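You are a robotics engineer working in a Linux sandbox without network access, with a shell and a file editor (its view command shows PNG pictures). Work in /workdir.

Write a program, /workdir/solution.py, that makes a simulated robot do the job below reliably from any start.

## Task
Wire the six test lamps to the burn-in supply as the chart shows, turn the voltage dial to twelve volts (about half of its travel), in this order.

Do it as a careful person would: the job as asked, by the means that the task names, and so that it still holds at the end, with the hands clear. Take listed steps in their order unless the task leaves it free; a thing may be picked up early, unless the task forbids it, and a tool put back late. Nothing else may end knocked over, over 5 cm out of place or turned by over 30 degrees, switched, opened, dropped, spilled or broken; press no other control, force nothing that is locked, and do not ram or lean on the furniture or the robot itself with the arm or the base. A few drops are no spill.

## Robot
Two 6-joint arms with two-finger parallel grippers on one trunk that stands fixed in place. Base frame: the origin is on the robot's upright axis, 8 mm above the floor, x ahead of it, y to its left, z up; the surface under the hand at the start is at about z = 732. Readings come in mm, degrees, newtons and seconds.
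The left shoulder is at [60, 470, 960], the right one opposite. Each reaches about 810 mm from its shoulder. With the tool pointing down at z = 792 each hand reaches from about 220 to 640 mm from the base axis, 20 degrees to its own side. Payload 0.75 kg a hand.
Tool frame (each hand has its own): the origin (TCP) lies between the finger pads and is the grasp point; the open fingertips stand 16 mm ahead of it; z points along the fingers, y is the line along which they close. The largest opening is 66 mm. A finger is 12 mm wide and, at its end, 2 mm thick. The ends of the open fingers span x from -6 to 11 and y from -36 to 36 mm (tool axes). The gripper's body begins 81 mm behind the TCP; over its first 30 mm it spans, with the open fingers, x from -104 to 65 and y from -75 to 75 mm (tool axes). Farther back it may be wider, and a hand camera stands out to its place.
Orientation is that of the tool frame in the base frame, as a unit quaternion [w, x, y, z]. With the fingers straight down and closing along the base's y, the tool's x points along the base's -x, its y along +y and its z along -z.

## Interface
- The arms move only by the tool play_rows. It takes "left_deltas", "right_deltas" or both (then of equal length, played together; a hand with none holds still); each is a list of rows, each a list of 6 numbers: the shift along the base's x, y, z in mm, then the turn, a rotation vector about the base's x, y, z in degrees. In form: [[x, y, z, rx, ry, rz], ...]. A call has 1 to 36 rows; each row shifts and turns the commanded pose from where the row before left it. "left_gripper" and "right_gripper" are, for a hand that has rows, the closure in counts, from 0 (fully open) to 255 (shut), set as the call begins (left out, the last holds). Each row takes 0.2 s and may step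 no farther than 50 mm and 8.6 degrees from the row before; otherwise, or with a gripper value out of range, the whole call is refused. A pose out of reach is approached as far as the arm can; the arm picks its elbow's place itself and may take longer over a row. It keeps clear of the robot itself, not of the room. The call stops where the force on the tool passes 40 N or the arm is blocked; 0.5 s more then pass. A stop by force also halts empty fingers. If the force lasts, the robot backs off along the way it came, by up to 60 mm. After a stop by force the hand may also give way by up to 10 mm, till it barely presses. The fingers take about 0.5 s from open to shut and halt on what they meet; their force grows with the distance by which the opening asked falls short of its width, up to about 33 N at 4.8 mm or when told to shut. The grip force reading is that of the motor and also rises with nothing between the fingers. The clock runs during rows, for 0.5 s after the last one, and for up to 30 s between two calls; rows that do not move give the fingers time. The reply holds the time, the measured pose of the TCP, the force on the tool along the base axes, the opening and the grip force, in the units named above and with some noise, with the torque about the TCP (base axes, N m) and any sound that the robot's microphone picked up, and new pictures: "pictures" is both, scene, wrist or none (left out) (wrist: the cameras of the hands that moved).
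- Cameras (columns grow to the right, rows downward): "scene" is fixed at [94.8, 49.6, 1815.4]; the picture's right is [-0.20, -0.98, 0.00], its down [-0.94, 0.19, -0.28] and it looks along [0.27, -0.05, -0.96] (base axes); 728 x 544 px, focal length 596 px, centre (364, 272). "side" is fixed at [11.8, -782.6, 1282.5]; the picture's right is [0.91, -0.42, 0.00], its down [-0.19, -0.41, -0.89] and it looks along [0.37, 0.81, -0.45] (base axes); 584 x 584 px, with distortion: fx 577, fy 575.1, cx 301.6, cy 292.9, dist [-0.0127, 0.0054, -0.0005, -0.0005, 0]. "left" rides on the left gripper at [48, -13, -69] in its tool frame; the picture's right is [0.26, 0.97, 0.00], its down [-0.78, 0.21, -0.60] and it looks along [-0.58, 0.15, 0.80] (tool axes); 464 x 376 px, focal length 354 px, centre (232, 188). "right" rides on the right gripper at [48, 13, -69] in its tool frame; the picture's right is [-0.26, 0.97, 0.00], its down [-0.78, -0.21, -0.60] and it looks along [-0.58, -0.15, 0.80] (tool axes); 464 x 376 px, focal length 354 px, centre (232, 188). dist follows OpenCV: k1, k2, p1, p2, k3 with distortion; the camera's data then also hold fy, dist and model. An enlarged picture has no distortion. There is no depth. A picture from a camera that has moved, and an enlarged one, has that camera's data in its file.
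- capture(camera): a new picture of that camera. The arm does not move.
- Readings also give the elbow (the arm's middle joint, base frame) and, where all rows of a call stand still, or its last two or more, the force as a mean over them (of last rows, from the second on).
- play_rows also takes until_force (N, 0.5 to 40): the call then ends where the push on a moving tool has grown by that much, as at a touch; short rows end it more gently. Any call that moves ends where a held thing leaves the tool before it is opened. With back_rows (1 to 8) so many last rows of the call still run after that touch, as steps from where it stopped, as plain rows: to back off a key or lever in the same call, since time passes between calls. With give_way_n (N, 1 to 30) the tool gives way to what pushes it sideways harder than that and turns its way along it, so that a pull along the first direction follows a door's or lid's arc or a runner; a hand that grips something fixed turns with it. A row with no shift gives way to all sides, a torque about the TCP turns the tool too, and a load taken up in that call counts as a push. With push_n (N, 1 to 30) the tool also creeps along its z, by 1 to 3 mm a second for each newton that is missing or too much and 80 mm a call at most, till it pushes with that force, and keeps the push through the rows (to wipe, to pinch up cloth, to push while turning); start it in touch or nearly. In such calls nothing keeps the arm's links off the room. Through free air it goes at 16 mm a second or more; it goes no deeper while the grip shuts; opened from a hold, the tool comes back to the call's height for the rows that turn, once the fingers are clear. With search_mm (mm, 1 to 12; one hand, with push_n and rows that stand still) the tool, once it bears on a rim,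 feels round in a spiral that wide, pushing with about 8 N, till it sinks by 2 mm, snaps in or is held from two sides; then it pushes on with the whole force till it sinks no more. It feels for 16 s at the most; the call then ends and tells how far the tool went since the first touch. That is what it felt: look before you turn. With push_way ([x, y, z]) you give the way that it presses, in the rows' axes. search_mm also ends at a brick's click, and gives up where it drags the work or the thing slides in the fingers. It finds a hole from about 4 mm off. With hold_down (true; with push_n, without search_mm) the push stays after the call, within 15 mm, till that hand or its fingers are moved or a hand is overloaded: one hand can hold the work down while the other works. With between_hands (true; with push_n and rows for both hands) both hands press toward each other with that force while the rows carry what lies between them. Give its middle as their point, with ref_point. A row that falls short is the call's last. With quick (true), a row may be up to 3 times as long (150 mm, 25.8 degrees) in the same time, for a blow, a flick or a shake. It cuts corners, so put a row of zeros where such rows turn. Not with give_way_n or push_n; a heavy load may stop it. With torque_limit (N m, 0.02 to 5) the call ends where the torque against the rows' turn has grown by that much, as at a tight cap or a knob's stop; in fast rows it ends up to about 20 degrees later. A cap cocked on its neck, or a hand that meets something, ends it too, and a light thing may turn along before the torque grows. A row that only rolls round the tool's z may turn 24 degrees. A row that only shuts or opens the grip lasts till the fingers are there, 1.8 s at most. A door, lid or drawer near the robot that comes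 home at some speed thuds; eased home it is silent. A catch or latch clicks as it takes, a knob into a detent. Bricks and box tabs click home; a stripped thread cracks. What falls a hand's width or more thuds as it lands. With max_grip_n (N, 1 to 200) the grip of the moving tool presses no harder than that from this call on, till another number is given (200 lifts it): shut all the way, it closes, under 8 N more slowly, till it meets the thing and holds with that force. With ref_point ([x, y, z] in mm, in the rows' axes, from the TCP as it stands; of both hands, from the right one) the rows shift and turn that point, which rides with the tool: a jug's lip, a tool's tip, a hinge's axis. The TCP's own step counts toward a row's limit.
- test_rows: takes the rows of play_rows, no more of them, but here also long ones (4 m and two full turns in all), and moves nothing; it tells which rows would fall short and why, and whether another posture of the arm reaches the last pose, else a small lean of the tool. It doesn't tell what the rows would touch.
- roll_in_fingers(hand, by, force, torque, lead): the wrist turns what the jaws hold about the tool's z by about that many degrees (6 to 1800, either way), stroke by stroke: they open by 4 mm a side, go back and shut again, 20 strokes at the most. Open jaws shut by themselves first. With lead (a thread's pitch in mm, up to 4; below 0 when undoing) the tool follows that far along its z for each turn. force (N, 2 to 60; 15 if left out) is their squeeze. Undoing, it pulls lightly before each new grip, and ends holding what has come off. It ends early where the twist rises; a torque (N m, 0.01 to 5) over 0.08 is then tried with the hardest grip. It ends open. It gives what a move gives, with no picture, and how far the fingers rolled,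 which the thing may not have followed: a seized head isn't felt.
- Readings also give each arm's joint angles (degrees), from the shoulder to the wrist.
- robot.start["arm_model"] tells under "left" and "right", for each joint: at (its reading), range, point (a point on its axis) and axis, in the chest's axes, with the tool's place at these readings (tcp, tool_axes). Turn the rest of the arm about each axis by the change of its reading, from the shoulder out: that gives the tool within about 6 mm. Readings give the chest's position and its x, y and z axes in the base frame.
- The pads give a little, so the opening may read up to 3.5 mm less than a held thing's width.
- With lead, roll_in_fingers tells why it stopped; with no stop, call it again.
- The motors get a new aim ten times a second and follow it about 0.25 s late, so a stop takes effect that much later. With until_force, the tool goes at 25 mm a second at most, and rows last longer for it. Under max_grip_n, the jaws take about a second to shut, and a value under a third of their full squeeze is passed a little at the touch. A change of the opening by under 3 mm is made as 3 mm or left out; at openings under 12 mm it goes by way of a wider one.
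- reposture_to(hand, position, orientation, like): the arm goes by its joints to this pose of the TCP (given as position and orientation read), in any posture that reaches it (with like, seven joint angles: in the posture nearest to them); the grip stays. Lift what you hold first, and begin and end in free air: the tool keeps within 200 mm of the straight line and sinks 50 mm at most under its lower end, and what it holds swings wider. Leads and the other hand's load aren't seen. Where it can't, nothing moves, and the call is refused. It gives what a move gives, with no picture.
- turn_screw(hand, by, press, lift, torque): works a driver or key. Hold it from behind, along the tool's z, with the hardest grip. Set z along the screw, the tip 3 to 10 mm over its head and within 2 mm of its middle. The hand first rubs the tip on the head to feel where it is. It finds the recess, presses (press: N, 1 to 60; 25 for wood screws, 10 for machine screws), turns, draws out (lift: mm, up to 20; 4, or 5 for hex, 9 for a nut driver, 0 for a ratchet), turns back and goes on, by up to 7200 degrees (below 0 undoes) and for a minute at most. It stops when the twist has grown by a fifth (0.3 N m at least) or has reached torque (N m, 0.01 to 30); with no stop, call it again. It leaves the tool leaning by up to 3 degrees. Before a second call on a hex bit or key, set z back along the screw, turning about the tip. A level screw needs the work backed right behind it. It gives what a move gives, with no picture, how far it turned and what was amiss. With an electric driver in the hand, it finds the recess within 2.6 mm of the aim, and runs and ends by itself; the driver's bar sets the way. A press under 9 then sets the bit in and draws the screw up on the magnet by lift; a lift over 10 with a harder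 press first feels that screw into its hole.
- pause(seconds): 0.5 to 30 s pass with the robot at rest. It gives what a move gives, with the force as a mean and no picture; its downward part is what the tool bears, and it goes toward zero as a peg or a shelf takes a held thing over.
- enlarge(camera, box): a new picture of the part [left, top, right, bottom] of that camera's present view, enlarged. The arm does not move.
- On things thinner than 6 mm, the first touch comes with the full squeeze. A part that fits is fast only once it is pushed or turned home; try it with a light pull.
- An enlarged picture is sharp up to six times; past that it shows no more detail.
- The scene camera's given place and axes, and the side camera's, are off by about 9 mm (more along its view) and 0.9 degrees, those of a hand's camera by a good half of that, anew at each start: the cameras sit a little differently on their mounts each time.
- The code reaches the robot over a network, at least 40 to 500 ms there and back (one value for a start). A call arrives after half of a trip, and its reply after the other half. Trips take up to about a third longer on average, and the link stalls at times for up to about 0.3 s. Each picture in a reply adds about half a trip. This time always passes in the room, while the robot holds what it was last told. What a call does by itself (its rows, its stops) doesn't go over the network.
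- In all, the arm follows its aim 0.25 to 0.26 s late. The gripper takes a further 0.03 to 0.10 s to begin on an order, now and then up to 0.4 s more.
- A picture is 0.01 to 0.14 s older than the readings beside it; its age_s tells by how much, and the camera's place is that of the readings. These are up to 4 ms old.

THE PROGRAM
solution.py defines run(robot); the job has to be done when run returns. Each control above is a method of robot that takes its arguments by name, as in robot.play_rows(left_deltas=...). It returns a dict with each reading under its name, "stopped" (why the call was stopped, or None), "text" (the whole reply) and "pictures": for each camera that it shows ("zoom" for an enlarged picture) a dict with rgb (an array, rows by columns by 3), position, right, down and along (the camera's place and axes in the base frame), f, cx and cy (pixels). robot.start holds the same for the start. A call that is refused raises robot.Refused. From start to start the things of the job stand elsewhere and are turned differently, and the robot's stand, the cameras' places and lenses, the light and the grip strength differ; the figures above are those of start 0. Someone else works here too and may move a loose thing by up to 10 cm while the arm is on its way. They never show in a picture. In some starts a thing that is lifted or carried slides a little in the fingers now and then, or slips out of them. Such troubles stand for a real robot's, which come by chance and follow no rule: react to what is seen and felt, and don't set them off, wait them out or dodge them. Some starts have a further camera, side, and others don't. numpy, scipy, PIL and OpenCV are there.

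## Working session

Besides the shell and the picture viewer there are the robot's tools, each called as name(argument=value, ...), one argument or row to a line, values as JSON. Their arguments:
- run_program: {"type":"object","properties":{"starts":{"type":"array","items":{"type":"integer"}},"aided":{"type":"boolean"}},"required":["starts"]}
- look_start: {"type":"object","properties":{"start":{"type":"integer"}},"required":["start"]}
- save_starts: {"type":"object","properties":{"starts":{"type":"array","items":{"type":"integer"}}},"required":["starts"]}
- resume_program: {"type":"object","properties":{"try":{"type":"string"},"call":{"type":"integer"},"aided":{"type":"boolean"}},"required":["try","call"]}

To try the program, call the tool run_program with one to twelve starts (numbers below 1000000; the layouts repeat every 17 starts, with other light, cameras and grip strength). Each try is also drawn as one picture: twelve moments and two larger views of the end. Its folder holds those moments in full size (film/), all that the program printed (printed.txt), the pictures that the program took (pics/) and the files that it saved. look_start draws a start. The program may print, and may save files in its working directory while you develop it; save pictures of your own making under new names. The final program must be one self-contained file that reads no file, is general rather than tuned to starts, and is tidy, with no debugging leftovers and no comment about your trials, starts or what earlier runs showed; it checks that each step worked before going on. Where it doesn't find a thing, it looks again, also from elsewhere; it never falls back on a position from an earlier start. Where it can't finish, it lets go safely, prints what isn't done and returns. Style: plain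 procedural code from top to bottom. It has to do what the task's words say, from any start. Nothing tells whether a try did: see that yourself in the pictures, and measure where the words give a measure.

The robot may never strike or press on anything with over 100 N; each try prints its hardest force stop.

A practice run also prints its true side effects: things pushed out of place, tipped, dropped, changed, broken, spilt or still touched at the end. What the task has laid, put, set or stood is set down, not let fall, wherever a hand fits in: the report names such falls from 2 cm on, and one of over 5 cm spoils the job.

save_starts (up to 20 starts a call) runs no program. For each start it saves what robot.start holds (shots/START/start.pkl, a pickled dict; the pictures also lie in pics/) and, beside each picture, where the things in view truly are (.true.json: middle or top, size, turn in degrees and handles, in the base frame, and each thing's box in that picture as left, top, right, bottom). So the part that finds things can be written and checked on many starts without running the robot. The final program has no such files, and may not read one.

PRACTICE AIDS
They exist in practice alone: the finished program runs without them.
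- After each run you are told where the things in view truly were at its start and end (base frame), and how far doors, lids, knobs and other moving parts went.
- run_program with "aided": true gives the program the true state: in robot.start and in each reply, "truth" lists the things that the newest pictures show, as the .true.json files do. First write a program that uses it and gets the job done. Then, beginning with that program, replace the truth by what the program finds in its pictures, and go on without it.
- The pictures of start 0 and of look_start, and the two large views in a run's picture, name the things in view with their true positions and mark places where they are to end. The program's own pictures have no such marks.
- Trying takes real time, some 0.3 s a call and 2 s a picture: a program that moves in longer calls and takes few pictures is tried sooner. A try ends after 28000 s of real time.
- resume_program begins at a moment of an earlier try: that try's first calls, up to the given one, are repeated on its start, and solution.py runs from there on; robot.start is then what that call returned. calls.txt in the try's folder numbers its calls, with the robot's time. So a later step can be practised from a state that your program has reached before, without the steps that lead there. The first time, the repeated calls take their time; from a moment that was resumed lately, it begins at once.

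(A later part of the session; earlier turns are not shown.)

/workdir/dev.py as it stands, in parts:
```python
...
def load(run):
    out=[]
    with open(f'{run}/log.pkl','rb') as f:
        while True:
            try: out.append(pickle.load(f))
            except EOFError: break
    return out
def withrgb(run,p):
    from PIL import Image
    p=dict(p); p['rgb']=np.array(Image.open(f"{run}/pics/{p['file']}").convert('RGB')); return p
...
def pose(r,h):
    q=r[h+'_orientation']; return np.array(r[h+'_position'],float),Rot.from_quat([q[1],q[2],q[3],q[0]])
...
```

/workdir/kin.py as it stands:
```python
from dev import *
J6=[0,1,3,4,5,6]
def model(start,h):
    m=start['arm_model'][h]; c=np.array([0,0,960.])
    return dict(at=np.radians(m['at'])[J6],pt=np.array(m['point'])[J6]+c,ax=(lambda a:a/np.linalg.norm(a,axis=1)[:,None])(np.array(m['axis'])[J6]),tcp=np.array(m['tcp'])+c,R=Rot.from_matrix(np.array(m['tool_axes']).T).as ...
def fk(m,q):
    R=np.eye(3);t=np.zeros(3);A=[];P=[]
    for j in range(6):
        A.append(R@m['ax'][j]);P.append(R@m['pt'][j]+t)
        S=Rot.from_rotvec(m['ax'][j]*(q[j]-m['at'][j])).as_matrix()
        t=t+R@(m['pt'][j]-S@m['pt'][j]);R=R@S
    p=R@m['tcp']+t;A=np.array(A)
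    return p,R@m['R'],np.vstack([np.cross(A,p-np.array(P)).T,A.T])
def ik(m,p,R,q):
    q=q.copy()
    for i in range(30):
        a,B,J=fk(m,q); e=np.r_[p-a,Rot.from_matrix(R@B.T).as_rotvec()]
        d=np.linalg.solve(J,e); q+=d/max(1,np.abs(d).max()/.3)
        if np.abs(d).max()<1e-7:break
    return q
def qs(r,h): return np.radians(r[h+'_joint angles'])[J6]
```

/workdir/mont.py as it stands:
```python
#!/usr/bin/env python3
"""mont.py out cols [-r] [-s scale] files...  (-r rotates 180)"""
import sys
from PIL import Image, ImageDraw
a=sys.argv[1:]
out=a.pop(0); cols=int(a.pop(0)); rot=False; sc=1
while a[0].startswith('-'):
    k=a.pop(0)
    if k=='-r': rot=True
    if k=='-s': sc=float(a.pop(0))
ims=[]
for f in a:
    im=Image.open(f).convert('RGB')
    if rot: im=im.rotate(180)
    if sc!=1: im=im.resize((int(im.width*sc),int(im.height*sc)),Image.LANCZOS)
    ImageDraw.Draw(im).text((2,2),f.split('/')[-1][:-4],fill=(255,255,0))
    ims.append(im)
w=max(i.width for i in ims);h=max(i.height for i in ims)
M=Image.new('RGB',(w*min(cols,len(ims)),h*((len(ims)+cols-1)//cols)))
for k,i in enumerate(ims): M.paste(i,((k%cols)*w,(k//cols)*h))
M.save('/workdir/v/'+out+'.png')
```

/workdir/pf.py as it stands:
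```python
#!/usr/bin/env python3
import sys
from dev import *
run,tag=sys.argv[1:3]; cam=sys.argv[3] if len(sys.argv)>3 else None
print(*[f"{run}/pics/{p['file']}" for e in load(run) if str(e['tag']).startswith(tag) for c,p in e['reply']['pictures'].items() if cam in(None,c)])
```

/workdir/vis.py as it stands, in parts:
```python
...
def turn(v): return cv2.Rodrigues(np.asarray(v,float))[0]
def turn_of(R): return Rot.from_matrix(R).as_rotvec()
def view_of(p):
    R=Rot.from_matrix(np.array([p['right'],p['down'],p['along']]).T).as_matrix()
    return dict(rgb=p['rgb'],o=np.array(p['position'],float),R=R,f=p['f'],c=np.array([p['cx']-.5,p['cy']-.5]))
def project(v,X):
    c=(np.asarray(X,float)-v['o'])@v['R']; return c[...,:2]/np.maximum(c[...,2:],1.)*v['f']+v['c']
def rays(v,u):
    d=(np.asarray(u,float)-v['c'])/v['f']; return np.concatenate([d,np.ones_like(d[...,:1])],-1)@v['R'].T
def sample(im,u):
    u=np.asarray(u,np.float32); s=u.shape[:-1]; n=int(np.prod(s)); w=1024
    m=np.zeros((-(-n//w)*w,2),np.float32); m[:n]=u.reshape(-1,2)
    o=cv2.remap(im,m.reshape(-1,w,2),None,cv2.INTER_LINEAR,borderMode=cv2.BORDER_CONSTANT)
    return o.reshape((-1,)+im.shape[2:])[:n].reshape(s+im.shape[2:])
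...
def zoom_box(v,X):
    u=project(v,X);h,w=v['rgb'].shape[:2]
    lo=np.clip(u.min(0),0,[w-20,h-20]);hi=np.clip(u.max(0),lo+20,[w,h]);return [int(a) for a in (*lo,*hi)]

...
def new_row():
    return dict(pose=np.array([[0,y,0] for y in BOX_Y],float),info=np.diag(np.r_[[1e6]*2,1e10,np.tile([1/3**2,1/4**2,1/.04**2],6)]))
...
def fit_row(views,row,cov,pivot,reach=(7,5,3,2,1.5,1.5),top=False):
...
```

View /workdir/v/a.png

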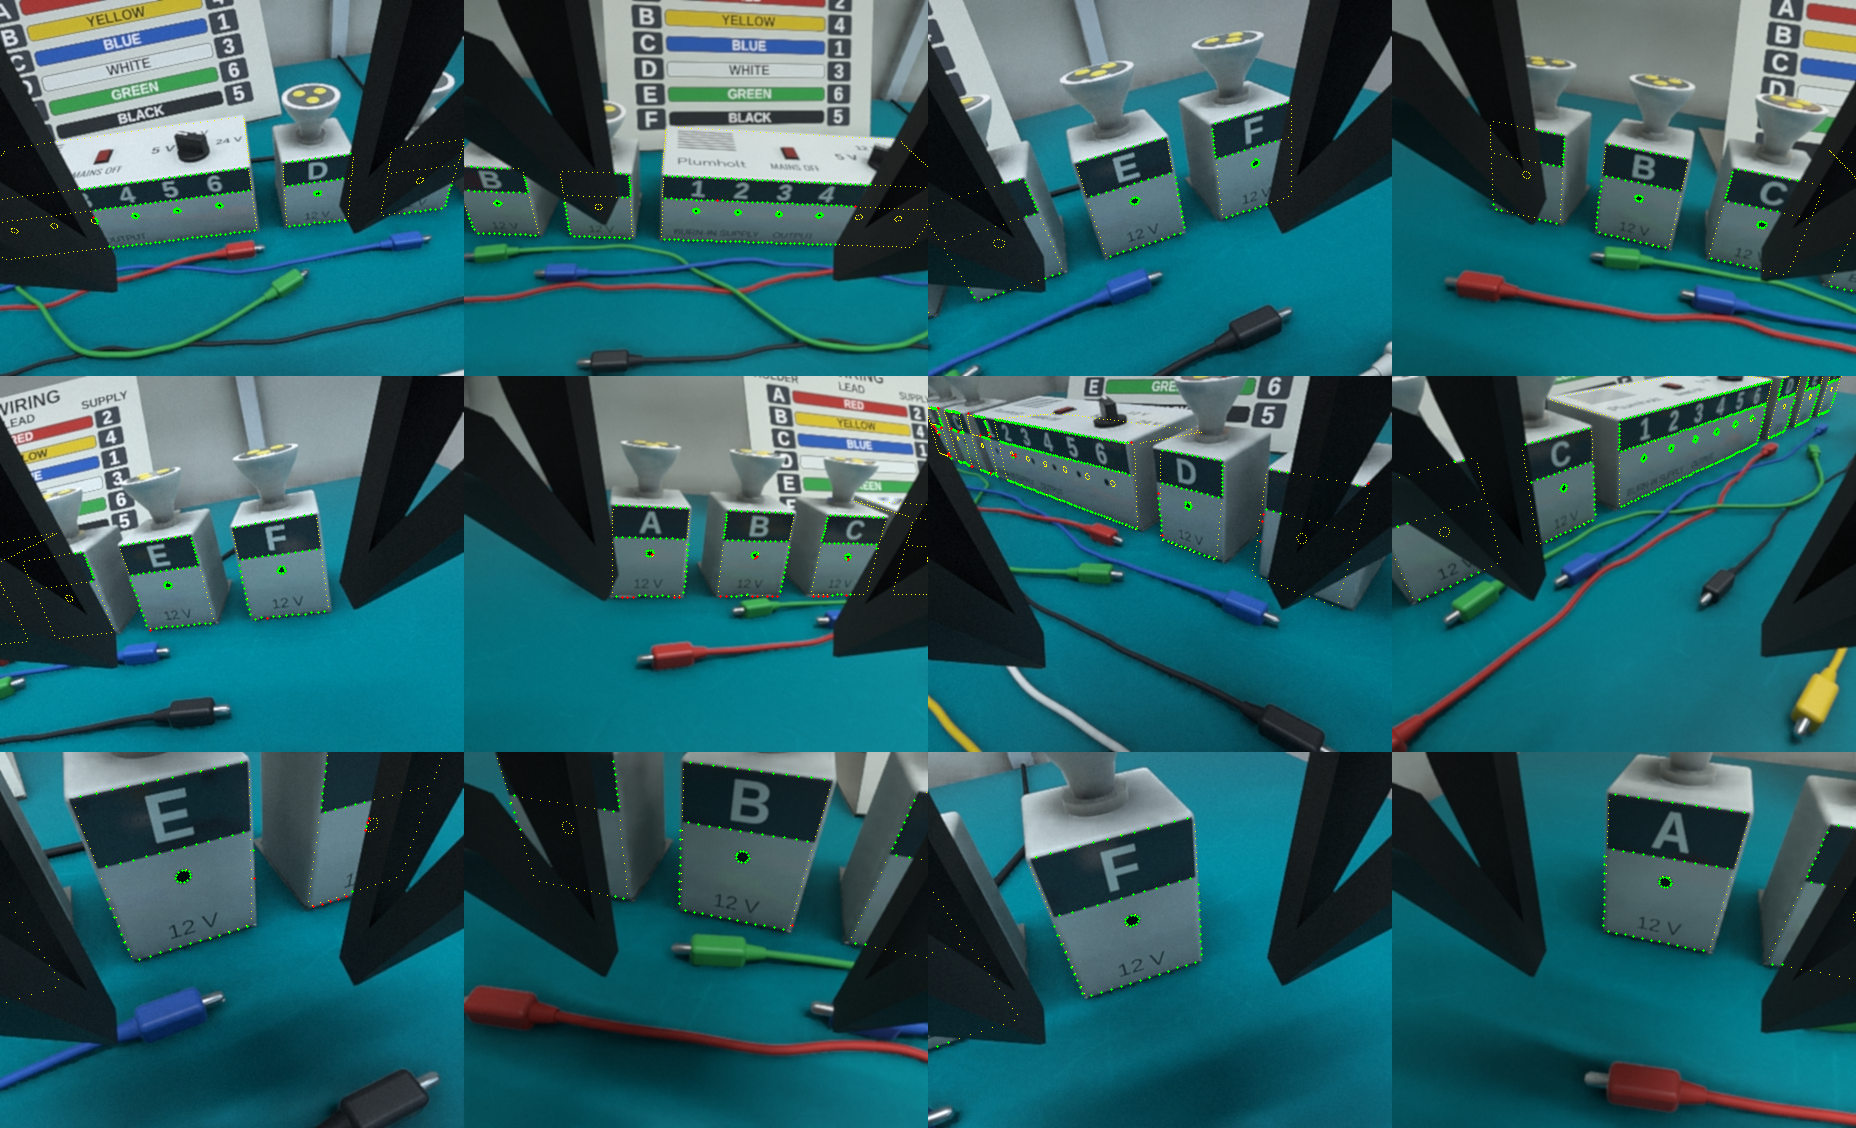

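```bash
cd /workdir; cat > t6.py <<'EOF'
import sys
from kin import *; from vis import *
from scipy.optimize import least_squares
np.set_printoptions(precision=1,suppress=True,linewidth=220)
ALL=pickle.load(open('cal.pkl','rb'))
row=new_row();row['info']=np.eye(21)*1e10
def pred(o,x):
    a=x[4+20*(o['h']=='right'):][:20]
    p0,R0,J=o['fk'];g=J[2]/500   # gravity lever
    dq=a[:6]+np.r_[0,a[18]*g[1],a[19]*g[2],0,0,0]
    p,R,_=fk(o['m'],o['q']+dq); R=turn(a[15:18])@R;p=p+a[12:15]
    oc=p+R@(o['oc']+a[6:9]);Rc=R@turn(a[9:12])@o['Rc'];Rb=turn([0,0,x[3]])@o['Rb']
    return Rb.T@(oc-o['tb']-x[:3]),Rb.T@Rc,Rb.T@(p-o['tb']-x[:3])
def err(o,x):
    oc,Rc,p=pred(o,x);D=o['R']@Rc.T;p=o['tp'];return np.r_[o['o']+D@(p-oc)-p,turn_of(D)]
def fit(O,sig,x0):
    sig=np.r_[30,30,15,.03,sig,sig];fr=sig>0
    def full(y): x=np.zeros(44);x[fr]=y*sig[fr];return x
    def res(y):
        x=full(y);return np.r_[np.concatenate([o['W']@err(o,x) for o in O]),y]
    r=least_squares(res,x0[fr]/sig[fr],loss='soft_l1',f_scale=2,max_nfev=25);return full(r.x),r.cost
M={'joint':np.r_[[.06]*6,[5]*3,[.01]*3,[0]*8],'joint+g':np.r_[[.06]*6,[5]*3,[.01]*3,[0]*6,.05,.05],'base':np.r_[[0]*6,[5]*3,[.06]*3,[10]*3,[.06]*3,0,0],'all':np.r_[[.06]*6,[5]*3,[.03]*3,[10]*3,[.06]*3,.05,.05]}
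SS={}
for s,(Rb,tb,out) in ALL.items():
    run=f'runs/006_start{s}';st=pickle.load(open(run+'/start.pkl','rb'));O=[]
    wt=lambda cov:np.linalg.inv(np.linalg.cholesky(cov+np.diag([.5**2]*3+[.002**2]*3)))
    for h,r,p,o,R,cov,tp in out:
        m=model(st,h);P,Q=pose(r,h);Q=Q.as_matrix();v=view_of(withrgb(run,p));q=ik(m,P,Q,qs(r,h))
        O.append(dict(h=h,m=m,q=q,fk=fk(m,q),oc=Q.T@(v['o']-P),Rc=Q.T@v['R'],Rb=Rb,tb=tb,o=o,R=R,tp=tp,W=wt(cov),v=v,r=r))
    x,c=fit(O,M['all'],np.zeros(44))
    for o in O:
        oc,Rc,p=pred(o,x);f=fit_row([dict(o['v'],o=oc,R=Rc)],row,np.diag([15**2]*3+[.05**2]*3),p,reach=(8,6,4,3,2,1.5,1.5));o.update(o=f['views'][0]['o'],R=f['views'][0]['R'],tp=p,W=wt(f['cov']),cov=f['cov'])
    print('start',s,{k:round(fit(O,M[k],x)[1]) for k in M})
    x,c=fit(O,M['joint+g'],x);print(x[:3],x[3]*57.3)
    for a in (x[4:24],x[24:]):print('  dq',a[:6]*57.3,'mount',a[6:9],a[9:12]*57.3,'g',a[18:]*57.3)
    E=np.array([err(o,x) for o in O])*[1,1,1,57.3,57.3,57.3];print('  rms',np.sqrt((E**2).mean(0)))
    if s==0:
        for o,e in zip(O,E):print(o['h'][0],o['tp'].round(),e,np.sqrt(np.diag(o['cov']))*[1,1,1,57.3,57.3,57.3])
    SS[s]=(O,x)
pickle.dump(SS,open('cal2.pkl','wb'))
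EOF
time python3 t6.py
```

```text
start 0 {'joint': 113, 'joint+g': 104, 'base': 583, 'all': 95}
[ 7.7  5.6 12.2] 0.34325546783901023
  dq [-1.3 -0.5 -0.6  3.5  0.2  1.8] mount [ 5.  -2.4 -3.5] [-0.2 -0.4 -0. ] g [-0.2 -0.4]
  dq [ 1.3 -0.2 -0.6 -4.5 -0.6 -5.5] mount [10.6 -1.8 -4.8] [ 0.9  0.  -0.1] g [-0.2 -0.6]
  rms [2.4 3.  1.8 1.2 0.9 1.1]
r [-178. -134.  208.] [-0.2  0.6 -0.4 -0.   0.2 -0. ] [0.6 1.  0.5 0.1 0.2 0.2]
l [-189.  128.  205.] [ 0.3 -0.7  0.2  0.1  0.2 -0. ] [0.9 1.1 0.6 0.2 0.2 0.2]
r [-132. -288.  134.] [-1.2 -0.8 -1.2  0.1 -0.5  0.2] [0.8 0.9 0.6 0.1 0.3 0.2]
l [-146.  281.  130.] [-0.3 -0.2 -0.4 -0.  -0.1  0.1] [0.8 0.9 0.7 0.2 0.3 0.3]
r [-176. -393.  116.] [ 0.2 -0.3 -1.6  0.  -0.6  0.2] [1.4 0.6 1.  0.1 0.4 0.2]
l [-183.  382.  119.] [-1.9 -1.1 -5.  -0.2 -1.6  0. ] [1.3 1.5 1.5 0.2 0.5 0.4]
r [-147. -308.  103.] [-0.1  0.   0.  -0.2  0.1 -0. ] [0.7 0.2 0.5 0.1 0.2 0.1]
l [-154.  295.  110.] [ 2.8 -0.6  0.5  0.   0.6 -0.2] [1.  0.4 0.5 0.  0.2 0.1]
r [-159. -150.  119.] [-1.6 -0.2 -2.  -0.  -0.6  0.1] [1.1 0.4 0.8 0.1 0.3 0.2]
l [-173.  144.  112.] [-0.6  0.7 -0.1 -0.1 -0.1 -0. ] [1.8 0.7 1.  0.1 0.4 0.2]
r [-125. -132.   95.] [-1.   0.6  0.  -0.  -0.4  0. ] [1.5 1.2 0.7 0.1 0.4 0.2]
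r [ -65. -297.   67.] [-0.5 -0.   0.2 -0.1 -0.3 -0.2] [0.5 0.4 0.4 0.2 0.4 0.3]
l [-76. 289.  67.] [ 0.1 -1.1 -0.1  0.2 -0.1  0.7] [0.8 0.7 0.4 0.3 0.4 0.4]
r [ -61. -392.   76.] [ 0.3 -0.6  0.8  0.4  0.1  0.7] [0.8 1.2 0.3 0.5 0.4 0.8]
r [ -63. -204.   82.] [-0.2  0.2  0.3 -0.1 -0.2 -0.1] [0.6 0.5 0.3 0.2 0.3 0.3]
l [-73. 197.  82.] [ 0.6 -0.4  0.2  0.1  0.2  0.4] [0.8 1.  0.4 0.4 0.4 0.6]
r [ -66. -106.   75.] [ 0.3  0.4  0.1 -0.  -0.1 -0.2] [0.6 0.4 0.3 0.2 0.4 0.2]
l [-71.  99.  75.] [ 0.  -0.1  0.1  0.  -0.1  0.2] [0.4 0.5 0.3 0.2 0.3 0.3]
r [-204. -113.  174.] [-2.1  0.2 -4.9 -0.2 -1.  -0.1] [0.7 0.6 0.9 0.1 0.3 0.1]
l [-211.  112.  164.] [-1.6 -0.6 -2.2  0.2 -0.6  0. ] [0.7 0.6 0.9 0.1 0.3 0.1]
l [-71.  -7.  73.] [ 0.3  0.3  0.4 -0.   0.1  0.2] [0.6 0.5 0.3 0.2 0.3 0.3]
l [-68. -17.  75.] [ 11.1 -15.1  -4.4   6.1   3.8   5.2] [1.2 0.8 0.6 0.5 0.7 0.5]
l [-109.  -92.   82.] [-0.6  0.4 -0.2  0.1 -0.5  0.1] [0.7 0.3 0.5 0.1 0.3 0.1]
r [-71.   1.  73.] [-0.   0.5  0.1  0.  -0.4 -0.2] [0.5 0.4 0.3 0.1 0.3 0.2]
r [-68.  79.  81.] [-0.4 -0.3 -1.   0.1 -0.1 -0.1] [0.6 0.6 0.3 0.2 0.3 0.3]
r [-140.  123.   64.] [ 0.5  0.1  0.1 -0.1 -0.1  0.1] [0.9 0.5 0.8 0.1 0.3 0.2]
start 1 {'joint': 206, 'joint+g': 196, 'base': 791, 'all': 176}
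[23.6 -3.7  1.6] -0.5242144708993219
  dq [ 0.5 -0.6 -0.3 -1.1 -2.3 -1.3] mount [ 7.3  3.9 -5.9] [-0.2 -0.2 -0. ] g [-0.1 -0.9]
  dq [-0.2 -1.5  0.9  1.5 -2.5  4.8] mount [ 0.1  0.2 -2.5] [-0.1 -0.   0.1] g [-0.5  0.1]
  rms [1.7 2.8 2.2 1.7 0.7 1.9]
start 2 {'joint': 173, 'joint+g': 156, 'base': 362, 'all': 130}
[ 8.1 -2.8  1.8] 0.02126869280232046
  dq [-1.  -0.6 -0.1  2.3 -0.4  2.5] mount [ 6.7 -2.6 -7.3] [ 0.  -0.2 -0. ] g [ 0.  -0.7]
  dq [ 0.7 -0.2 -0.9 -2.4  0.1 -2.4] mount [  4.5   1.  -12.7] [ 0.1 -0.4 -0.1] g [-0.4 -0.9]
  rms [1.4 1.  2.6 0.4 0.8 0.6]
start 4 {'joint': 167, 'joint+g': 157, 'base': 327, 'all': 121}
[-21.9   9.4  13.4] 1.015082619633491
  dq [ 0.4 -0.4 -0.1 -3.2  0.9  2.6] mount [ -3.1  -6.9 -13.3] [-0.4  0.1  0. ] g [-0.4 -0.6]
  dq [ 0.3 -0.3 -0.6  0.3 -0.1  3.7] mount [1.1 5.2 4.7] [-0.  -0.4  0. ] g [-0.1 -0.4]
  rms [2.1 4.  2.4 0.6 0.8 0.4]
start 6 {'joint': 118, 'joint+g': 107, 'base': 290, 'all': 79}
[10.9 -6.3  9.1] -0.6918731990860839
  dq [ 0.8 -0.6 -0.3 -2.  -1.4  0.6] mount [ 2.7 -3.6 -1.4] [-0.  -0.4  0. ] g [-0.1 -0.8]
  dq [-0.2 -0.1 -0.6 -0.5  0.3 -3.2] mount [-4.2  0.7  3. ] [ 0.5 -0.4 -0.1] g [-0.1 -0.7]
  rms [1.2 1.2 3.3 0.4 1.  0.8]
start 13 {'joint': 95, 'joint+g': 87, 'base': 467, 'all': 71}
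[ 13.8 -13.9   3.6] 0.8039638326858197
  dq [-0.7 -0.6 -0.2 -0.2  2.2 -5.4] mount [-2.6 -1.   0.7] [ 0.2 -0.2  0.1] g [-0.2 -0.7]
  dq [ 1.2 -0.5 -0.3 -1.1 -1.8  0.2] mount [-3.2 -1.5  3.7] [-0.1 -0.8  0. ] g [ 0.  -1.1]
  rms [1.  0.8 1.8 0.2 0.5 0.2]
real	1m10.851s
user	1m22.949s
sys	0m0.248s
```

```bash
cd /workdir; cat > t7.py <<'EOF'
exec(open('t6.py').read().split('SS={}')[0])
SS=pickle.load(open('cal2.pkl','rb'));O,x=SS[0];Rb,tb=O[0]['Rb'],O[0]['tb']
st=pickle.load(open('runs/006_start0/start.pkl','rb'));run='runs/004_start0';h='right';m=model(st,h)
for e in load(run)[10:]:
    r=e['reply'];P,Q=pose(r,h);Q=Q.as_matrix();v=view_of(withrgb(run,r['pictures'][h]));q=ik(m,P,Q,qs(r,h))
    o=dict(h=h,m=m,q=q,fk=fk(m,q),oc=Q.T@(v['o']-P),Rc=Q.T@v['R'],Rb=Rb,tb=tb);oc,Rc,p=pred(o,x)
    f=fit_row([dict(v,o=oc,R=Rc)],row,np.diag([15**2]*3+[.05**2]*3),p,reach=(4,3,2,1.5,1.5));o.update(o=f['views'][0]['o'],R=f['views'][0]['R'],tp=p)
    if e['n']%2:print(e['n'],p,err(o,x)*[1,1,1,57.3,57.3,57.3])
print(o['oc'],o['Rc'].round(3).tolist())
for s in(0,1):
  for e in load(f'runs/006_start{s}')[18:]:
    r=e['reply'];print(e['n'],r['time_s'],r['left_position'],r['right_position'],r['left_joint angles'],r['right_joint angles'],[l for l in r['text'].split('\n') if not l.startswith(('left_','right_','chest','time','left joints','right joints'))])
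EOF
python3 t7.py
```

```text
11 [-37.5 -13.3  56. ] [ 0.8  0.3  0.6  0.1 -0.2 -0. ]
13 [-36.  -10.6  56.5] [ 0.5  0.4  0.5  0.1 -0.3  0. ]
15 [-34.6  -8.6  56.5] [ 0.7  0.2  0.9  0.1 -0.2 -0. ]
17 [-33.9  -5.5  56.3] [ 0.7  0.2  0.6  0.1 -0.2  0. ]
19 [-36.6  -9.8  50.1] [ 0.4  0.1  0.1  0.1 -0.8  0.1]
21 [-37.7 -15.9  43.3] [ 0.5  0.1 -0.   0.1 -1.4  0.1]
23 [-38.7 -20.7  37.9] [ 0.9 -0.1 -0.5  0.1 -1.6  0.2]
25 [-39.2 -23.2  36.7] [ 0.9 -0.1 -0.6  0.1 -1.8  0.2]
27 [-36.2 -19.7  42.1] [ 0.8  0.   0.1  0.1 -1.2  0.2]
29 [-36.  -17.3  45.9] [ 0.8  0.   0.3  0.1 -0.9  0.1]
31 [-36.7 -18.   45.9] [ 0.4 -0.1  0.   0.1 -1.2  0. ]
33 [-36.9 -18.2  45.8] [ 0.7  0.1  0.1  0.1 -1.   0.1]
35 [-36.6 -17.5  45.8] [ 0.5  0.   0.1  0.1 -0.9  0.1]
37 [-35.7 -15.6  46.3] [ 0.3  0.3  0.2  0.1 -1.1  0.1]
39 [-35.4 -14.5  46.7] [ 0.6  0.1  0.3  0.1 -0.9  0.1]
41 [-34.9 -13.7  46.7] [ 0.7  0.3  0.5  0.1 -0.8  0.1]
43 [-35.  -14.1  46.8] [ 0.4  0.1  0.2  0.1 -1.   0.1]
45 [-35.7 -15.4  46.4] [ 0.7  0.3  0.1  0.1 -1.   0.1]
47 [-31.4 -13.5  51.4] [ 0.5  0.3  0.4  0.1 -0.5 -0. ]
49 [-29.  -12.9  54.1] [ 0.7  0.3  0.8  0.1 -0.1 -0. ]
51 [-32.  -13.9  50.9] [ 0.4  0.2  0.7  0.1 -0.5  0. ]
53 [-36.8 -15.3  46.4] [ 0.7  0.3  0.3  0.1 -1.   0.1]
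55 [-41.4 -16.1  42.1] [ 0.6 -0.  -0.4  0.1 -1.5  0.1]
57 [-42.9 -15.7  41.5] [ 0.7 -0.1 -0.1  0.1 -1.   0.4]
59 [-40.9 -15.3  43. ] [ 1.2 -0.6  0.3  0.4 -0.1  1.2]
[ 47.7  11.6 -69.8] [[-0.257, -0.775, -0.577], [0.966, -0.206, -0.154], [0.001, -0.598, 0.802]]
19 48.5 [314.2, 65.7, 948.6] [311.5, -453.9, 946.0] [63.5, 20.4, 0.0, 85.0, -14.8, 67.7, 69.0] [3.5, -25.3, 0.0, 138.3, 0.2, 52.4, 3.8] []
20 51.0 [405.5, -35.5, 806.7] [311.5, -454.0, 946.0] [58.3, 64.3, 0.0, 31.9, -8.3, 78.9, 59.4] [3.5, -25.3, 0.0, 138.3, 0.2, 52.4, 3.8] []
21 52.5 [408.0, -45.6, 808.6] [311.5, -454.0, 946.0] [58.6, 71.2, 0.0, 17.8, -8.3, 85.8, 59.1] [3.5, -25.3, 0.0, 138.3, 0.2, 52.4, 3.8] ['left hand out of reach, approached as far as the arm can: row 1 (row 1: joint 2 at its end (1 is at the shoulder); short by 25.0 mm and 0.0 degrees)']
22 55.2 [364.6, -121.2, 814.8] [311.5, -454.0, 946.0] [64.6, 71.3, 0.0, 17.9, -6.3, 72.9, 25.4] [3.5, -25.3, 0.0, 138.3, 0.2, 52.4, 3.8] ['left hand out of reach, approached as far as the arm can: row 7 (row 7: joint 2 at its end (1 is at the shoulder); short by 16.0 mm and 7.0 degrees)']
23 58.6 [315.6, 155.4, 943.2] [311.5, -453.9, 946.0] [57.4, 7.0, 0.0, 105.5, -15.4, 59.5, 63.4] [3.5, -25.3, 0.0, 138.3, 0.2, 52.4, 3.8] []
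24 61.6 [316.3, 385.9, 949.2] [319.1, -141.2, 940.3] [21.9, -21.5, 0.0, 134.8, -6.3, 52.8, 25.6] [58.2, 10.0, 0.0, 102.0, -15.6, 60.9, 65.2] []
25 64.1 [316.3, 385.9, 949.2] [404.0, -34.7, 807.3] [21.9, -21.5, 0.0, 134.8, -6.3, 52.8, 25.6] [54.7, 46.7, 0.0, 66.5, -9.5, 61.5, 58.7] []
26 66.2 [316.3, 385.9, 949.2] [409.9, 45.3, 814.5] [21.9, -21.5, 0.0, 134.8, -6.3, 52.8, 25.6] [58.5, 69.9, 0.0, 19.4, -8.4, 85.0, 59.2] ['right hand out of reach, approached as far as the arm can: row 3 (row 3: joint 2 at its end (1 is at the shoulder); short by 24.0 mm and 0.0 degrees)']
27 69.8 [316.3, 385.9, 949.1] [342.9, 88.5, 799.1] [21.9, -21.5, 0.0, 134.8, -6.3, 52.8, 25.6] [63.5, 52.0, 0.0, 60.3, -1.8, 45.6, 4.3] []
28 73.2 [316.3, 385.9, 949.1] [316.7, -226.9, 965.1] [21.9, -21.5, 0.0, 134.8, -6.3, 52.8, 25.5] [51.1, -4.7, 0.0, 115.8, -15.9, 59.4, 57.3] []
19 34.9 [345.7, 143.8, 946.9] [346.5, -377.0, 946.6] [54.4, 11.3, 0.0, 98.9, -14.1, 60.9, 60.6] [20.8, -14.9, 0.0, 129.6, -5.4, 51.6, 24.5] []
20 36.8 [440.7, 40.0, 806.6] [346.5, -377.1, 946.7] [51.2, 50.6, 0.0, 59.1, -8.6, 64.3, 54.4] [20.7, -14.9, 0.0, 129.6, -5.3, 51.6, 24.5] []
21 37.9 [443.4, -17.9, 806.7] [346.5, -377.1, 946.7] [54.5, 70.8, 0.0, 19.1, -8.2, 85.3, 54.7] [20.7, -14.9, 0.0, 129.6, -5.3, 51.6, 24.5] ['left hand out of reach, approached as far as the arm can: row 2 (row 2: joint 2 at its end (1 is at the shoulder); short by 9.0 mm and 0.0 degrees)']
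22 40.8 [376.8, -84.3, 806.5] [346.5, -377.1, 946.7] [59.8, 54.0, 0.0, 54.9, 2.1, 48.5, -1.1] [20.7, -14.9, 0.0, 129.6, -5.3, 51.6, 24.5] []
23 43.6 [350.8, 231.4, 962.6] [346.5, -377.0, 946.7] [46.2, -0.8, 0.0, 111.7, -15.1, 58.8, 51.9] [20.7, -14.9, 0.0, 129.6, -5.3, 51.6, 24.5] []
24 46.2 [351.8, 462.9, 944.3] [351.9, -63.0, 943.3] [1.2, -16.8, 0.0, 131.8, 0.5, 50.6, 1.7] [59.7, 24.7, 0.0, 79.3, -14.5, 68.4, 64.3] []
25 47.9 [351.8, 463.0, 944.3] [430.0, 31.6, 822.9] [1.1, -16.8, 0.0, 131.8, 0.5, 50.6, 1.7] [56.5, 69.8, 0.0, 18.0, -9.2, 86.2, 57.2] ['right hand out of reach, approached as far as the arm can: row 5 (row 5: joint 2 at its end (1 is at the shoulder); short by 17.0 mm and 1.0 degrees)']
26 48.7 [351.8, 463.0, 944.3] [429.5, 31.9, 819.5] [1.1, -16.8, 0.0, 131.8, 0.5, 50.6, 1.7] [56.5, 70.9, 0.0, 16.5, -9.0, 86.9, 56.9] ['right hand out of reach, approached as far as the arm can: row 1 (row 1: joint 2 at its end (1 is at the shoulder); short by 38.0 mm and 0.0 degrees)']
27 49.8 [351.8, 463.0, 944.3] [421.8, 53.2, 820.7] [1.1, -16.8, 0.0, 131.8, 0.5, 50.6, 1.7] [58.1, 71.0, 0.0, 16.3, -8.9, 83.3, 49.1] ['right hand out of reach, approached as far as the arm can: row 2 (row 2: joint 2 at its end (1 is at the shoulder); short by 9.0 mm and 3.0 degrees)']
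28 52.4 [351.8, 463.0, 944.3] [350.7, -154.1, 933.5] [1.1, -16.8, 0.0, 131.8, 0.5, 50.6, 1.6] [52.7, 12.1, 0.0, 100.2, -13.4, 60.1, 57.7] []
```

```bash
cd /workdir; cat > solution.py <<'EOF'
import sys; sys.path.insert(0,'/workdir')
from servo import *
from vis import *
def run(robot):
    rb=Log(robot); Z=[[0.]*6]
    rb.tag='g'
    go(rb,left=([360,190,940],att(-90,50)),right=([360,-200,880],att(0,0)))
    def shot(dz=90,r=130):
        v=view_of(rb.capture(camera='left')['pictures']['left']);p=np.array(rb.last['right_position'])+[0,0,dz]
        rb.enlarge(camera='left',box=zoom_box(v,[p+[a,0,b] for a in(-r,r) for b in(-r,r)]))
    shot();shot(25,60)
    go(rb,right=([360,-200,880],att(90,0)));shot();shot(25,60)
    rb.play_rows(right_deltas=Z*3,right_gripper=205);shot();shot(25,60)
    rb.tag='t'
    go(rb,left=([330,450,880],att(0,-5)),pictures='wrist')
    rb.enlarge(camera='left',box=[20,40,140,160]);rb.enlarge(camera='left',box=[300,110,420,230])
    print(rb.test_rows(right_deltas=[[-120,-100,-130,0,0,-180],[-20,0,0,0,0,0],[-20,0,0,0,0,0],[-20,0,0,0,0,0]])['text'])
EOF
```

```text
(no output)
```

run_program(
  starts=[0],
)

```text
start 0: the program ran to its end; ended at 27 s after 19 calls; force stops 0; side effects: none; picture: runs/007_start0/film.png
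truly, at the start (base frame, mm): red lead middle [380.0, 93.0, 735.0]; red plug middle [390.0, 344.0, 739.0], turned -97.0 degrees; red plug middle [370.0, -158.0, 739.0], turned -35.0 degrees; yellow lead middle [326.0, -150.0, 736.0]; yellow plug middle [281.0, 96.0, 739.0], turned -5.0 degrees; yellow plug middle [369.0, -397.0, 739.0], turned -101.0 degrees; blue lead middle [432.0, -40.0, 735.0]; blue plug middle [436.0, 212.0, 739.0], turned -75.0 degrees; blue plug middle [426.0, -292.0, 739.0], turned -77.0 degrees; white lead middle [310.0, -115.0, 738.0]; white plug middle [319.0, 133.0, 739.0], turned -84.0 degrees; white plug middle [281.0, -363.0, 739.0], turned 175.0 degrees; green lead middle [335.0, -19.0, 735.0]; green plug middle [284.0, 228.0, 739.0], turned -10.0 degrees; green plug middle [380.0, -266.0, 739.0], turned -48.0 degrees; black lead middle [337.0, -43.0, 736.0]
truly, at the end (base frame, mm): red lead middle [380.0, 93.0, 735.0]; red plug middle [390.0, 344.0, 739.0], turned -97.0 degrees; red plug middle [370.0, -158.0, 739.0], turned -35.0 degrees; yellow lead middle [326.0, -150.0, 736.0]; yellow plug middle [281.0, 96.0, 739.0], turned -5.0 degrees; yellow plug middle [369.0, -397.0, 739.0], turned -101.0 degrees; blue lead middle [432.0, -40.0, 735.0]; blue plug middle [436.0, 212.0, 739.0], turned -75.0 degrees; blue plug middle [426.0, -292.0, 739.0], turned -77.0 degrees; white lead middle [310.0, -115.0, 738.0]; white plug middle [319.0, 133.0, 739.0], turned -84.0 degrees; white plug middle [281.0, -363.0, 739.0], turned 175.0 degrees; green lead middle [335.0, -19.0, 735.0]; green plug middle [284.0, 228.0, 739.0], turned -10.0 degrees; green plug middle [380.0, -266.0, 739.0], turned -48.0 degrees; black lead middle [337.0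, -43.0, 736.0]
right hand would fall short: row 1, 2, 3, 4 (row 1: the arm would meet the robot's body; short by 19.0 mm and 17.0 degrees; no clear posture reaches the last pose from here)
```

```bash
cd /workdir; R=$(ls -d runs/* | tail -1); ./mont.py a 4 -r $(./pf.py $R g zoom) $(./pf.py $R t zoom)
```

```text
(no output)
```

View /workdir/v/a.png

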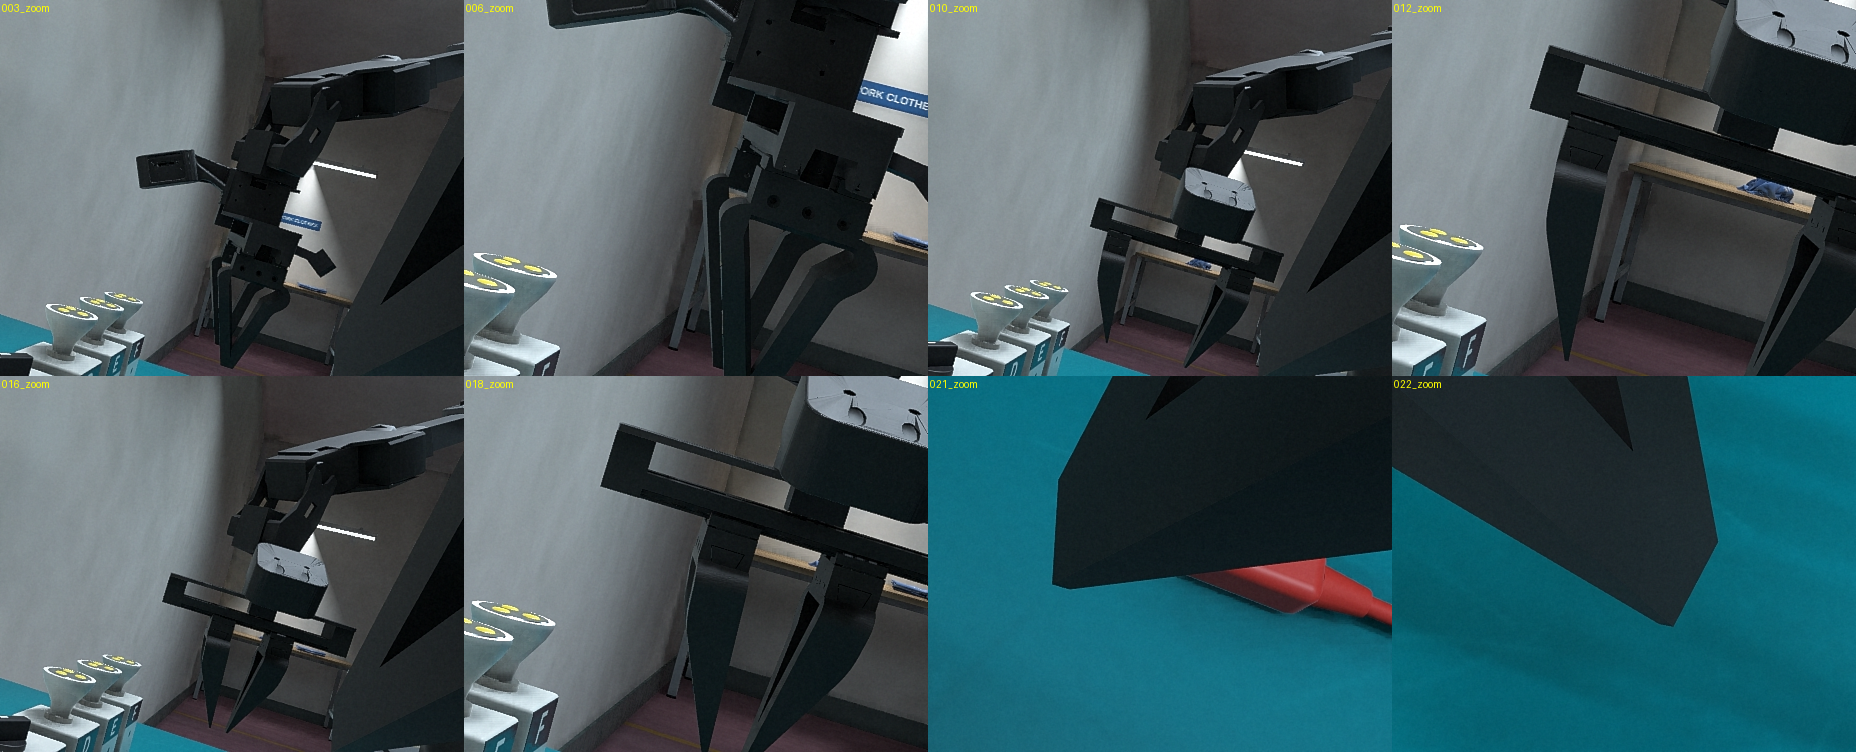

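```bash
cd /workdir; cat > t8.py <<'EOF'
exec(open('t6.py').read().split('SS={}')[0])
SS=pickle.load(open('cal2.pkl','rb'));O,x=SS[0];Rb,tb=O[0]['Rb'],O[0]['tb']
st=pickle.load(open('runs/006_start0/start.pkl','rb'));run='runs/007_start0';ims=[];Z=[]
for e in load(run):
    if 'left_position' in e['reply']: r=e['reply']
    if 'zoom' not in e['reply']['pictures']: continue
    h='left';m=model(st,h);P,Q=pose(r,h);Q=Q.as_matrix();v=view_of(withrgb(run,e['reply']['pictures']['zoom']));q=ik(m,P,Q,qs(r,h))
    o=dict(h=h,m=m,q=q,fk=fk(m,q),oc=Q.T@(v['o']-P),Rc=Q.T@v['R'],Rb=Rb,tb=tb);oc,Rc,p=pred(o,x)
    if e['tag']=='t': Z.append(dict(v,o=o['oc'],R=o['Rc']));continue
    h='right';m=model(st,h);P,Q=pose(r,h);q=ik(m,P,Q.as_matrix(),qs(r,h));p,R,_=fk(m,q+x[24:30]+[0,.002,.007,0,0,0]);B=turn([0,0,x[3]])@Rb;p=B.T@(p-tb-x[:3]);R=B.T@R
    ax=0 if len(ims)<2 else 1;s=3
    A,Zz=np.meshgrid(np.arange(-120,100,1/s),np.arange(-220,30,1/s));X=p+A[...,None]*R[:,ax]+Zz[...,None]*R[:,2]
    if ax==0:X=X+R[:,1]*(35 if len(ims)==1 else 0)
    im=(255*(sample(v['rgb'],project(dict(v,o=oc,R=Rc),X))/255.)**.55).astype(np.uint8).copy()
    for a in range(-120,100,20):
        cv2.putText(im,str(a),((a+120)*s-10,12),0,.4,(255,255,0))
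        for z in range(-220,30,20):cv2.circle(im,((a+120)*s,(z+220)*s),1,(255,255,0),-1);cv2.putText(im,str(z),(0,(z+220)*s),0,.4,(255,255,0))
    ims.append(im)
cv2.imwrite('v/a.png',np.hstack([ims[0],ims[1][:,150:],ims[2][:,60:]])[...,::-1])
print(Z[0]['o'])
for a,b in(((1059-928,479-376),(1718-1392,542-376)),((1053-928,584-376),(1673-1392,626-376)),((1071-928,589-376),(1658-1392,623-376)),((1112-928,1),(1689-1392,1)),((1391-928,550-376),(1,466-376))):
    d1=rays(Z[0],np.array([463,375])-a);d2=rays(Z[1],np.array([463,375])-b);d1/=d1[2];d2/=d2[2];t=66/abs(d1[1]-d2[1]);print((d1*t).round(2).tolist(),(d2*t).round(2).tolist())
v=view_of(pic('runs/004_start0/pics/001_scene.png'))
for z in(815,835):
  for u in((17,462),(727,322)): d=rays(v,u);print(v['o']+d*(z-v['o'][2])/d[2])
v=view_of(pic('shots/1/pics/000_side.png'))
for u in((207,442),(207,470)): d=rays(v,u);print([v['o']+d*(y-v['o'][1])/d[1] for y in(-580,)])
v=view_of(pic('shots/6/pics/000_scene.png'))
for u in((661,150),(661,168)): d=rays(v,u);print([v['o']+d*(y-v['o'][2])/d[2] for y in(835,795,775)])
EOF
python3 t8.py
```

```text
[ 47.  -11.3 -68.3]
[-52.59, -20.87, 89.8] [-52.79, 45.13, 89.8]
[-42.39, -20.89, 89.53] [-42.75, 45.11, 89.53]
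[-40.51, -21.41, 85.67] [-40.85, 44.59, 85.67]
[-51.81, -20.08, 71.82] [-57.98, 45.92, 71.82]
[-26.8, -24.68, 45.43] [-26.85, 41.32, 45.43]
[177.2 598.7 815. ]
[ 168.9 -598.3  815. ]
[175.5 587.8 835. ]
[ 167.5 -585.3  835. ]
[array([ 185.1, -580. ,  817.6])]
[array([ 181.3, -580. ,  744.7])]
[array([150.8, 605.6, 835. ]), array([136.2, 628.5, 795. ]), array([128.9, 639.9, 775. ])]
[array([184.4, 598.2, 835. ]), array([171.2, 620.7, 795. ]), array([164.5, 632. , 775. ])]
```

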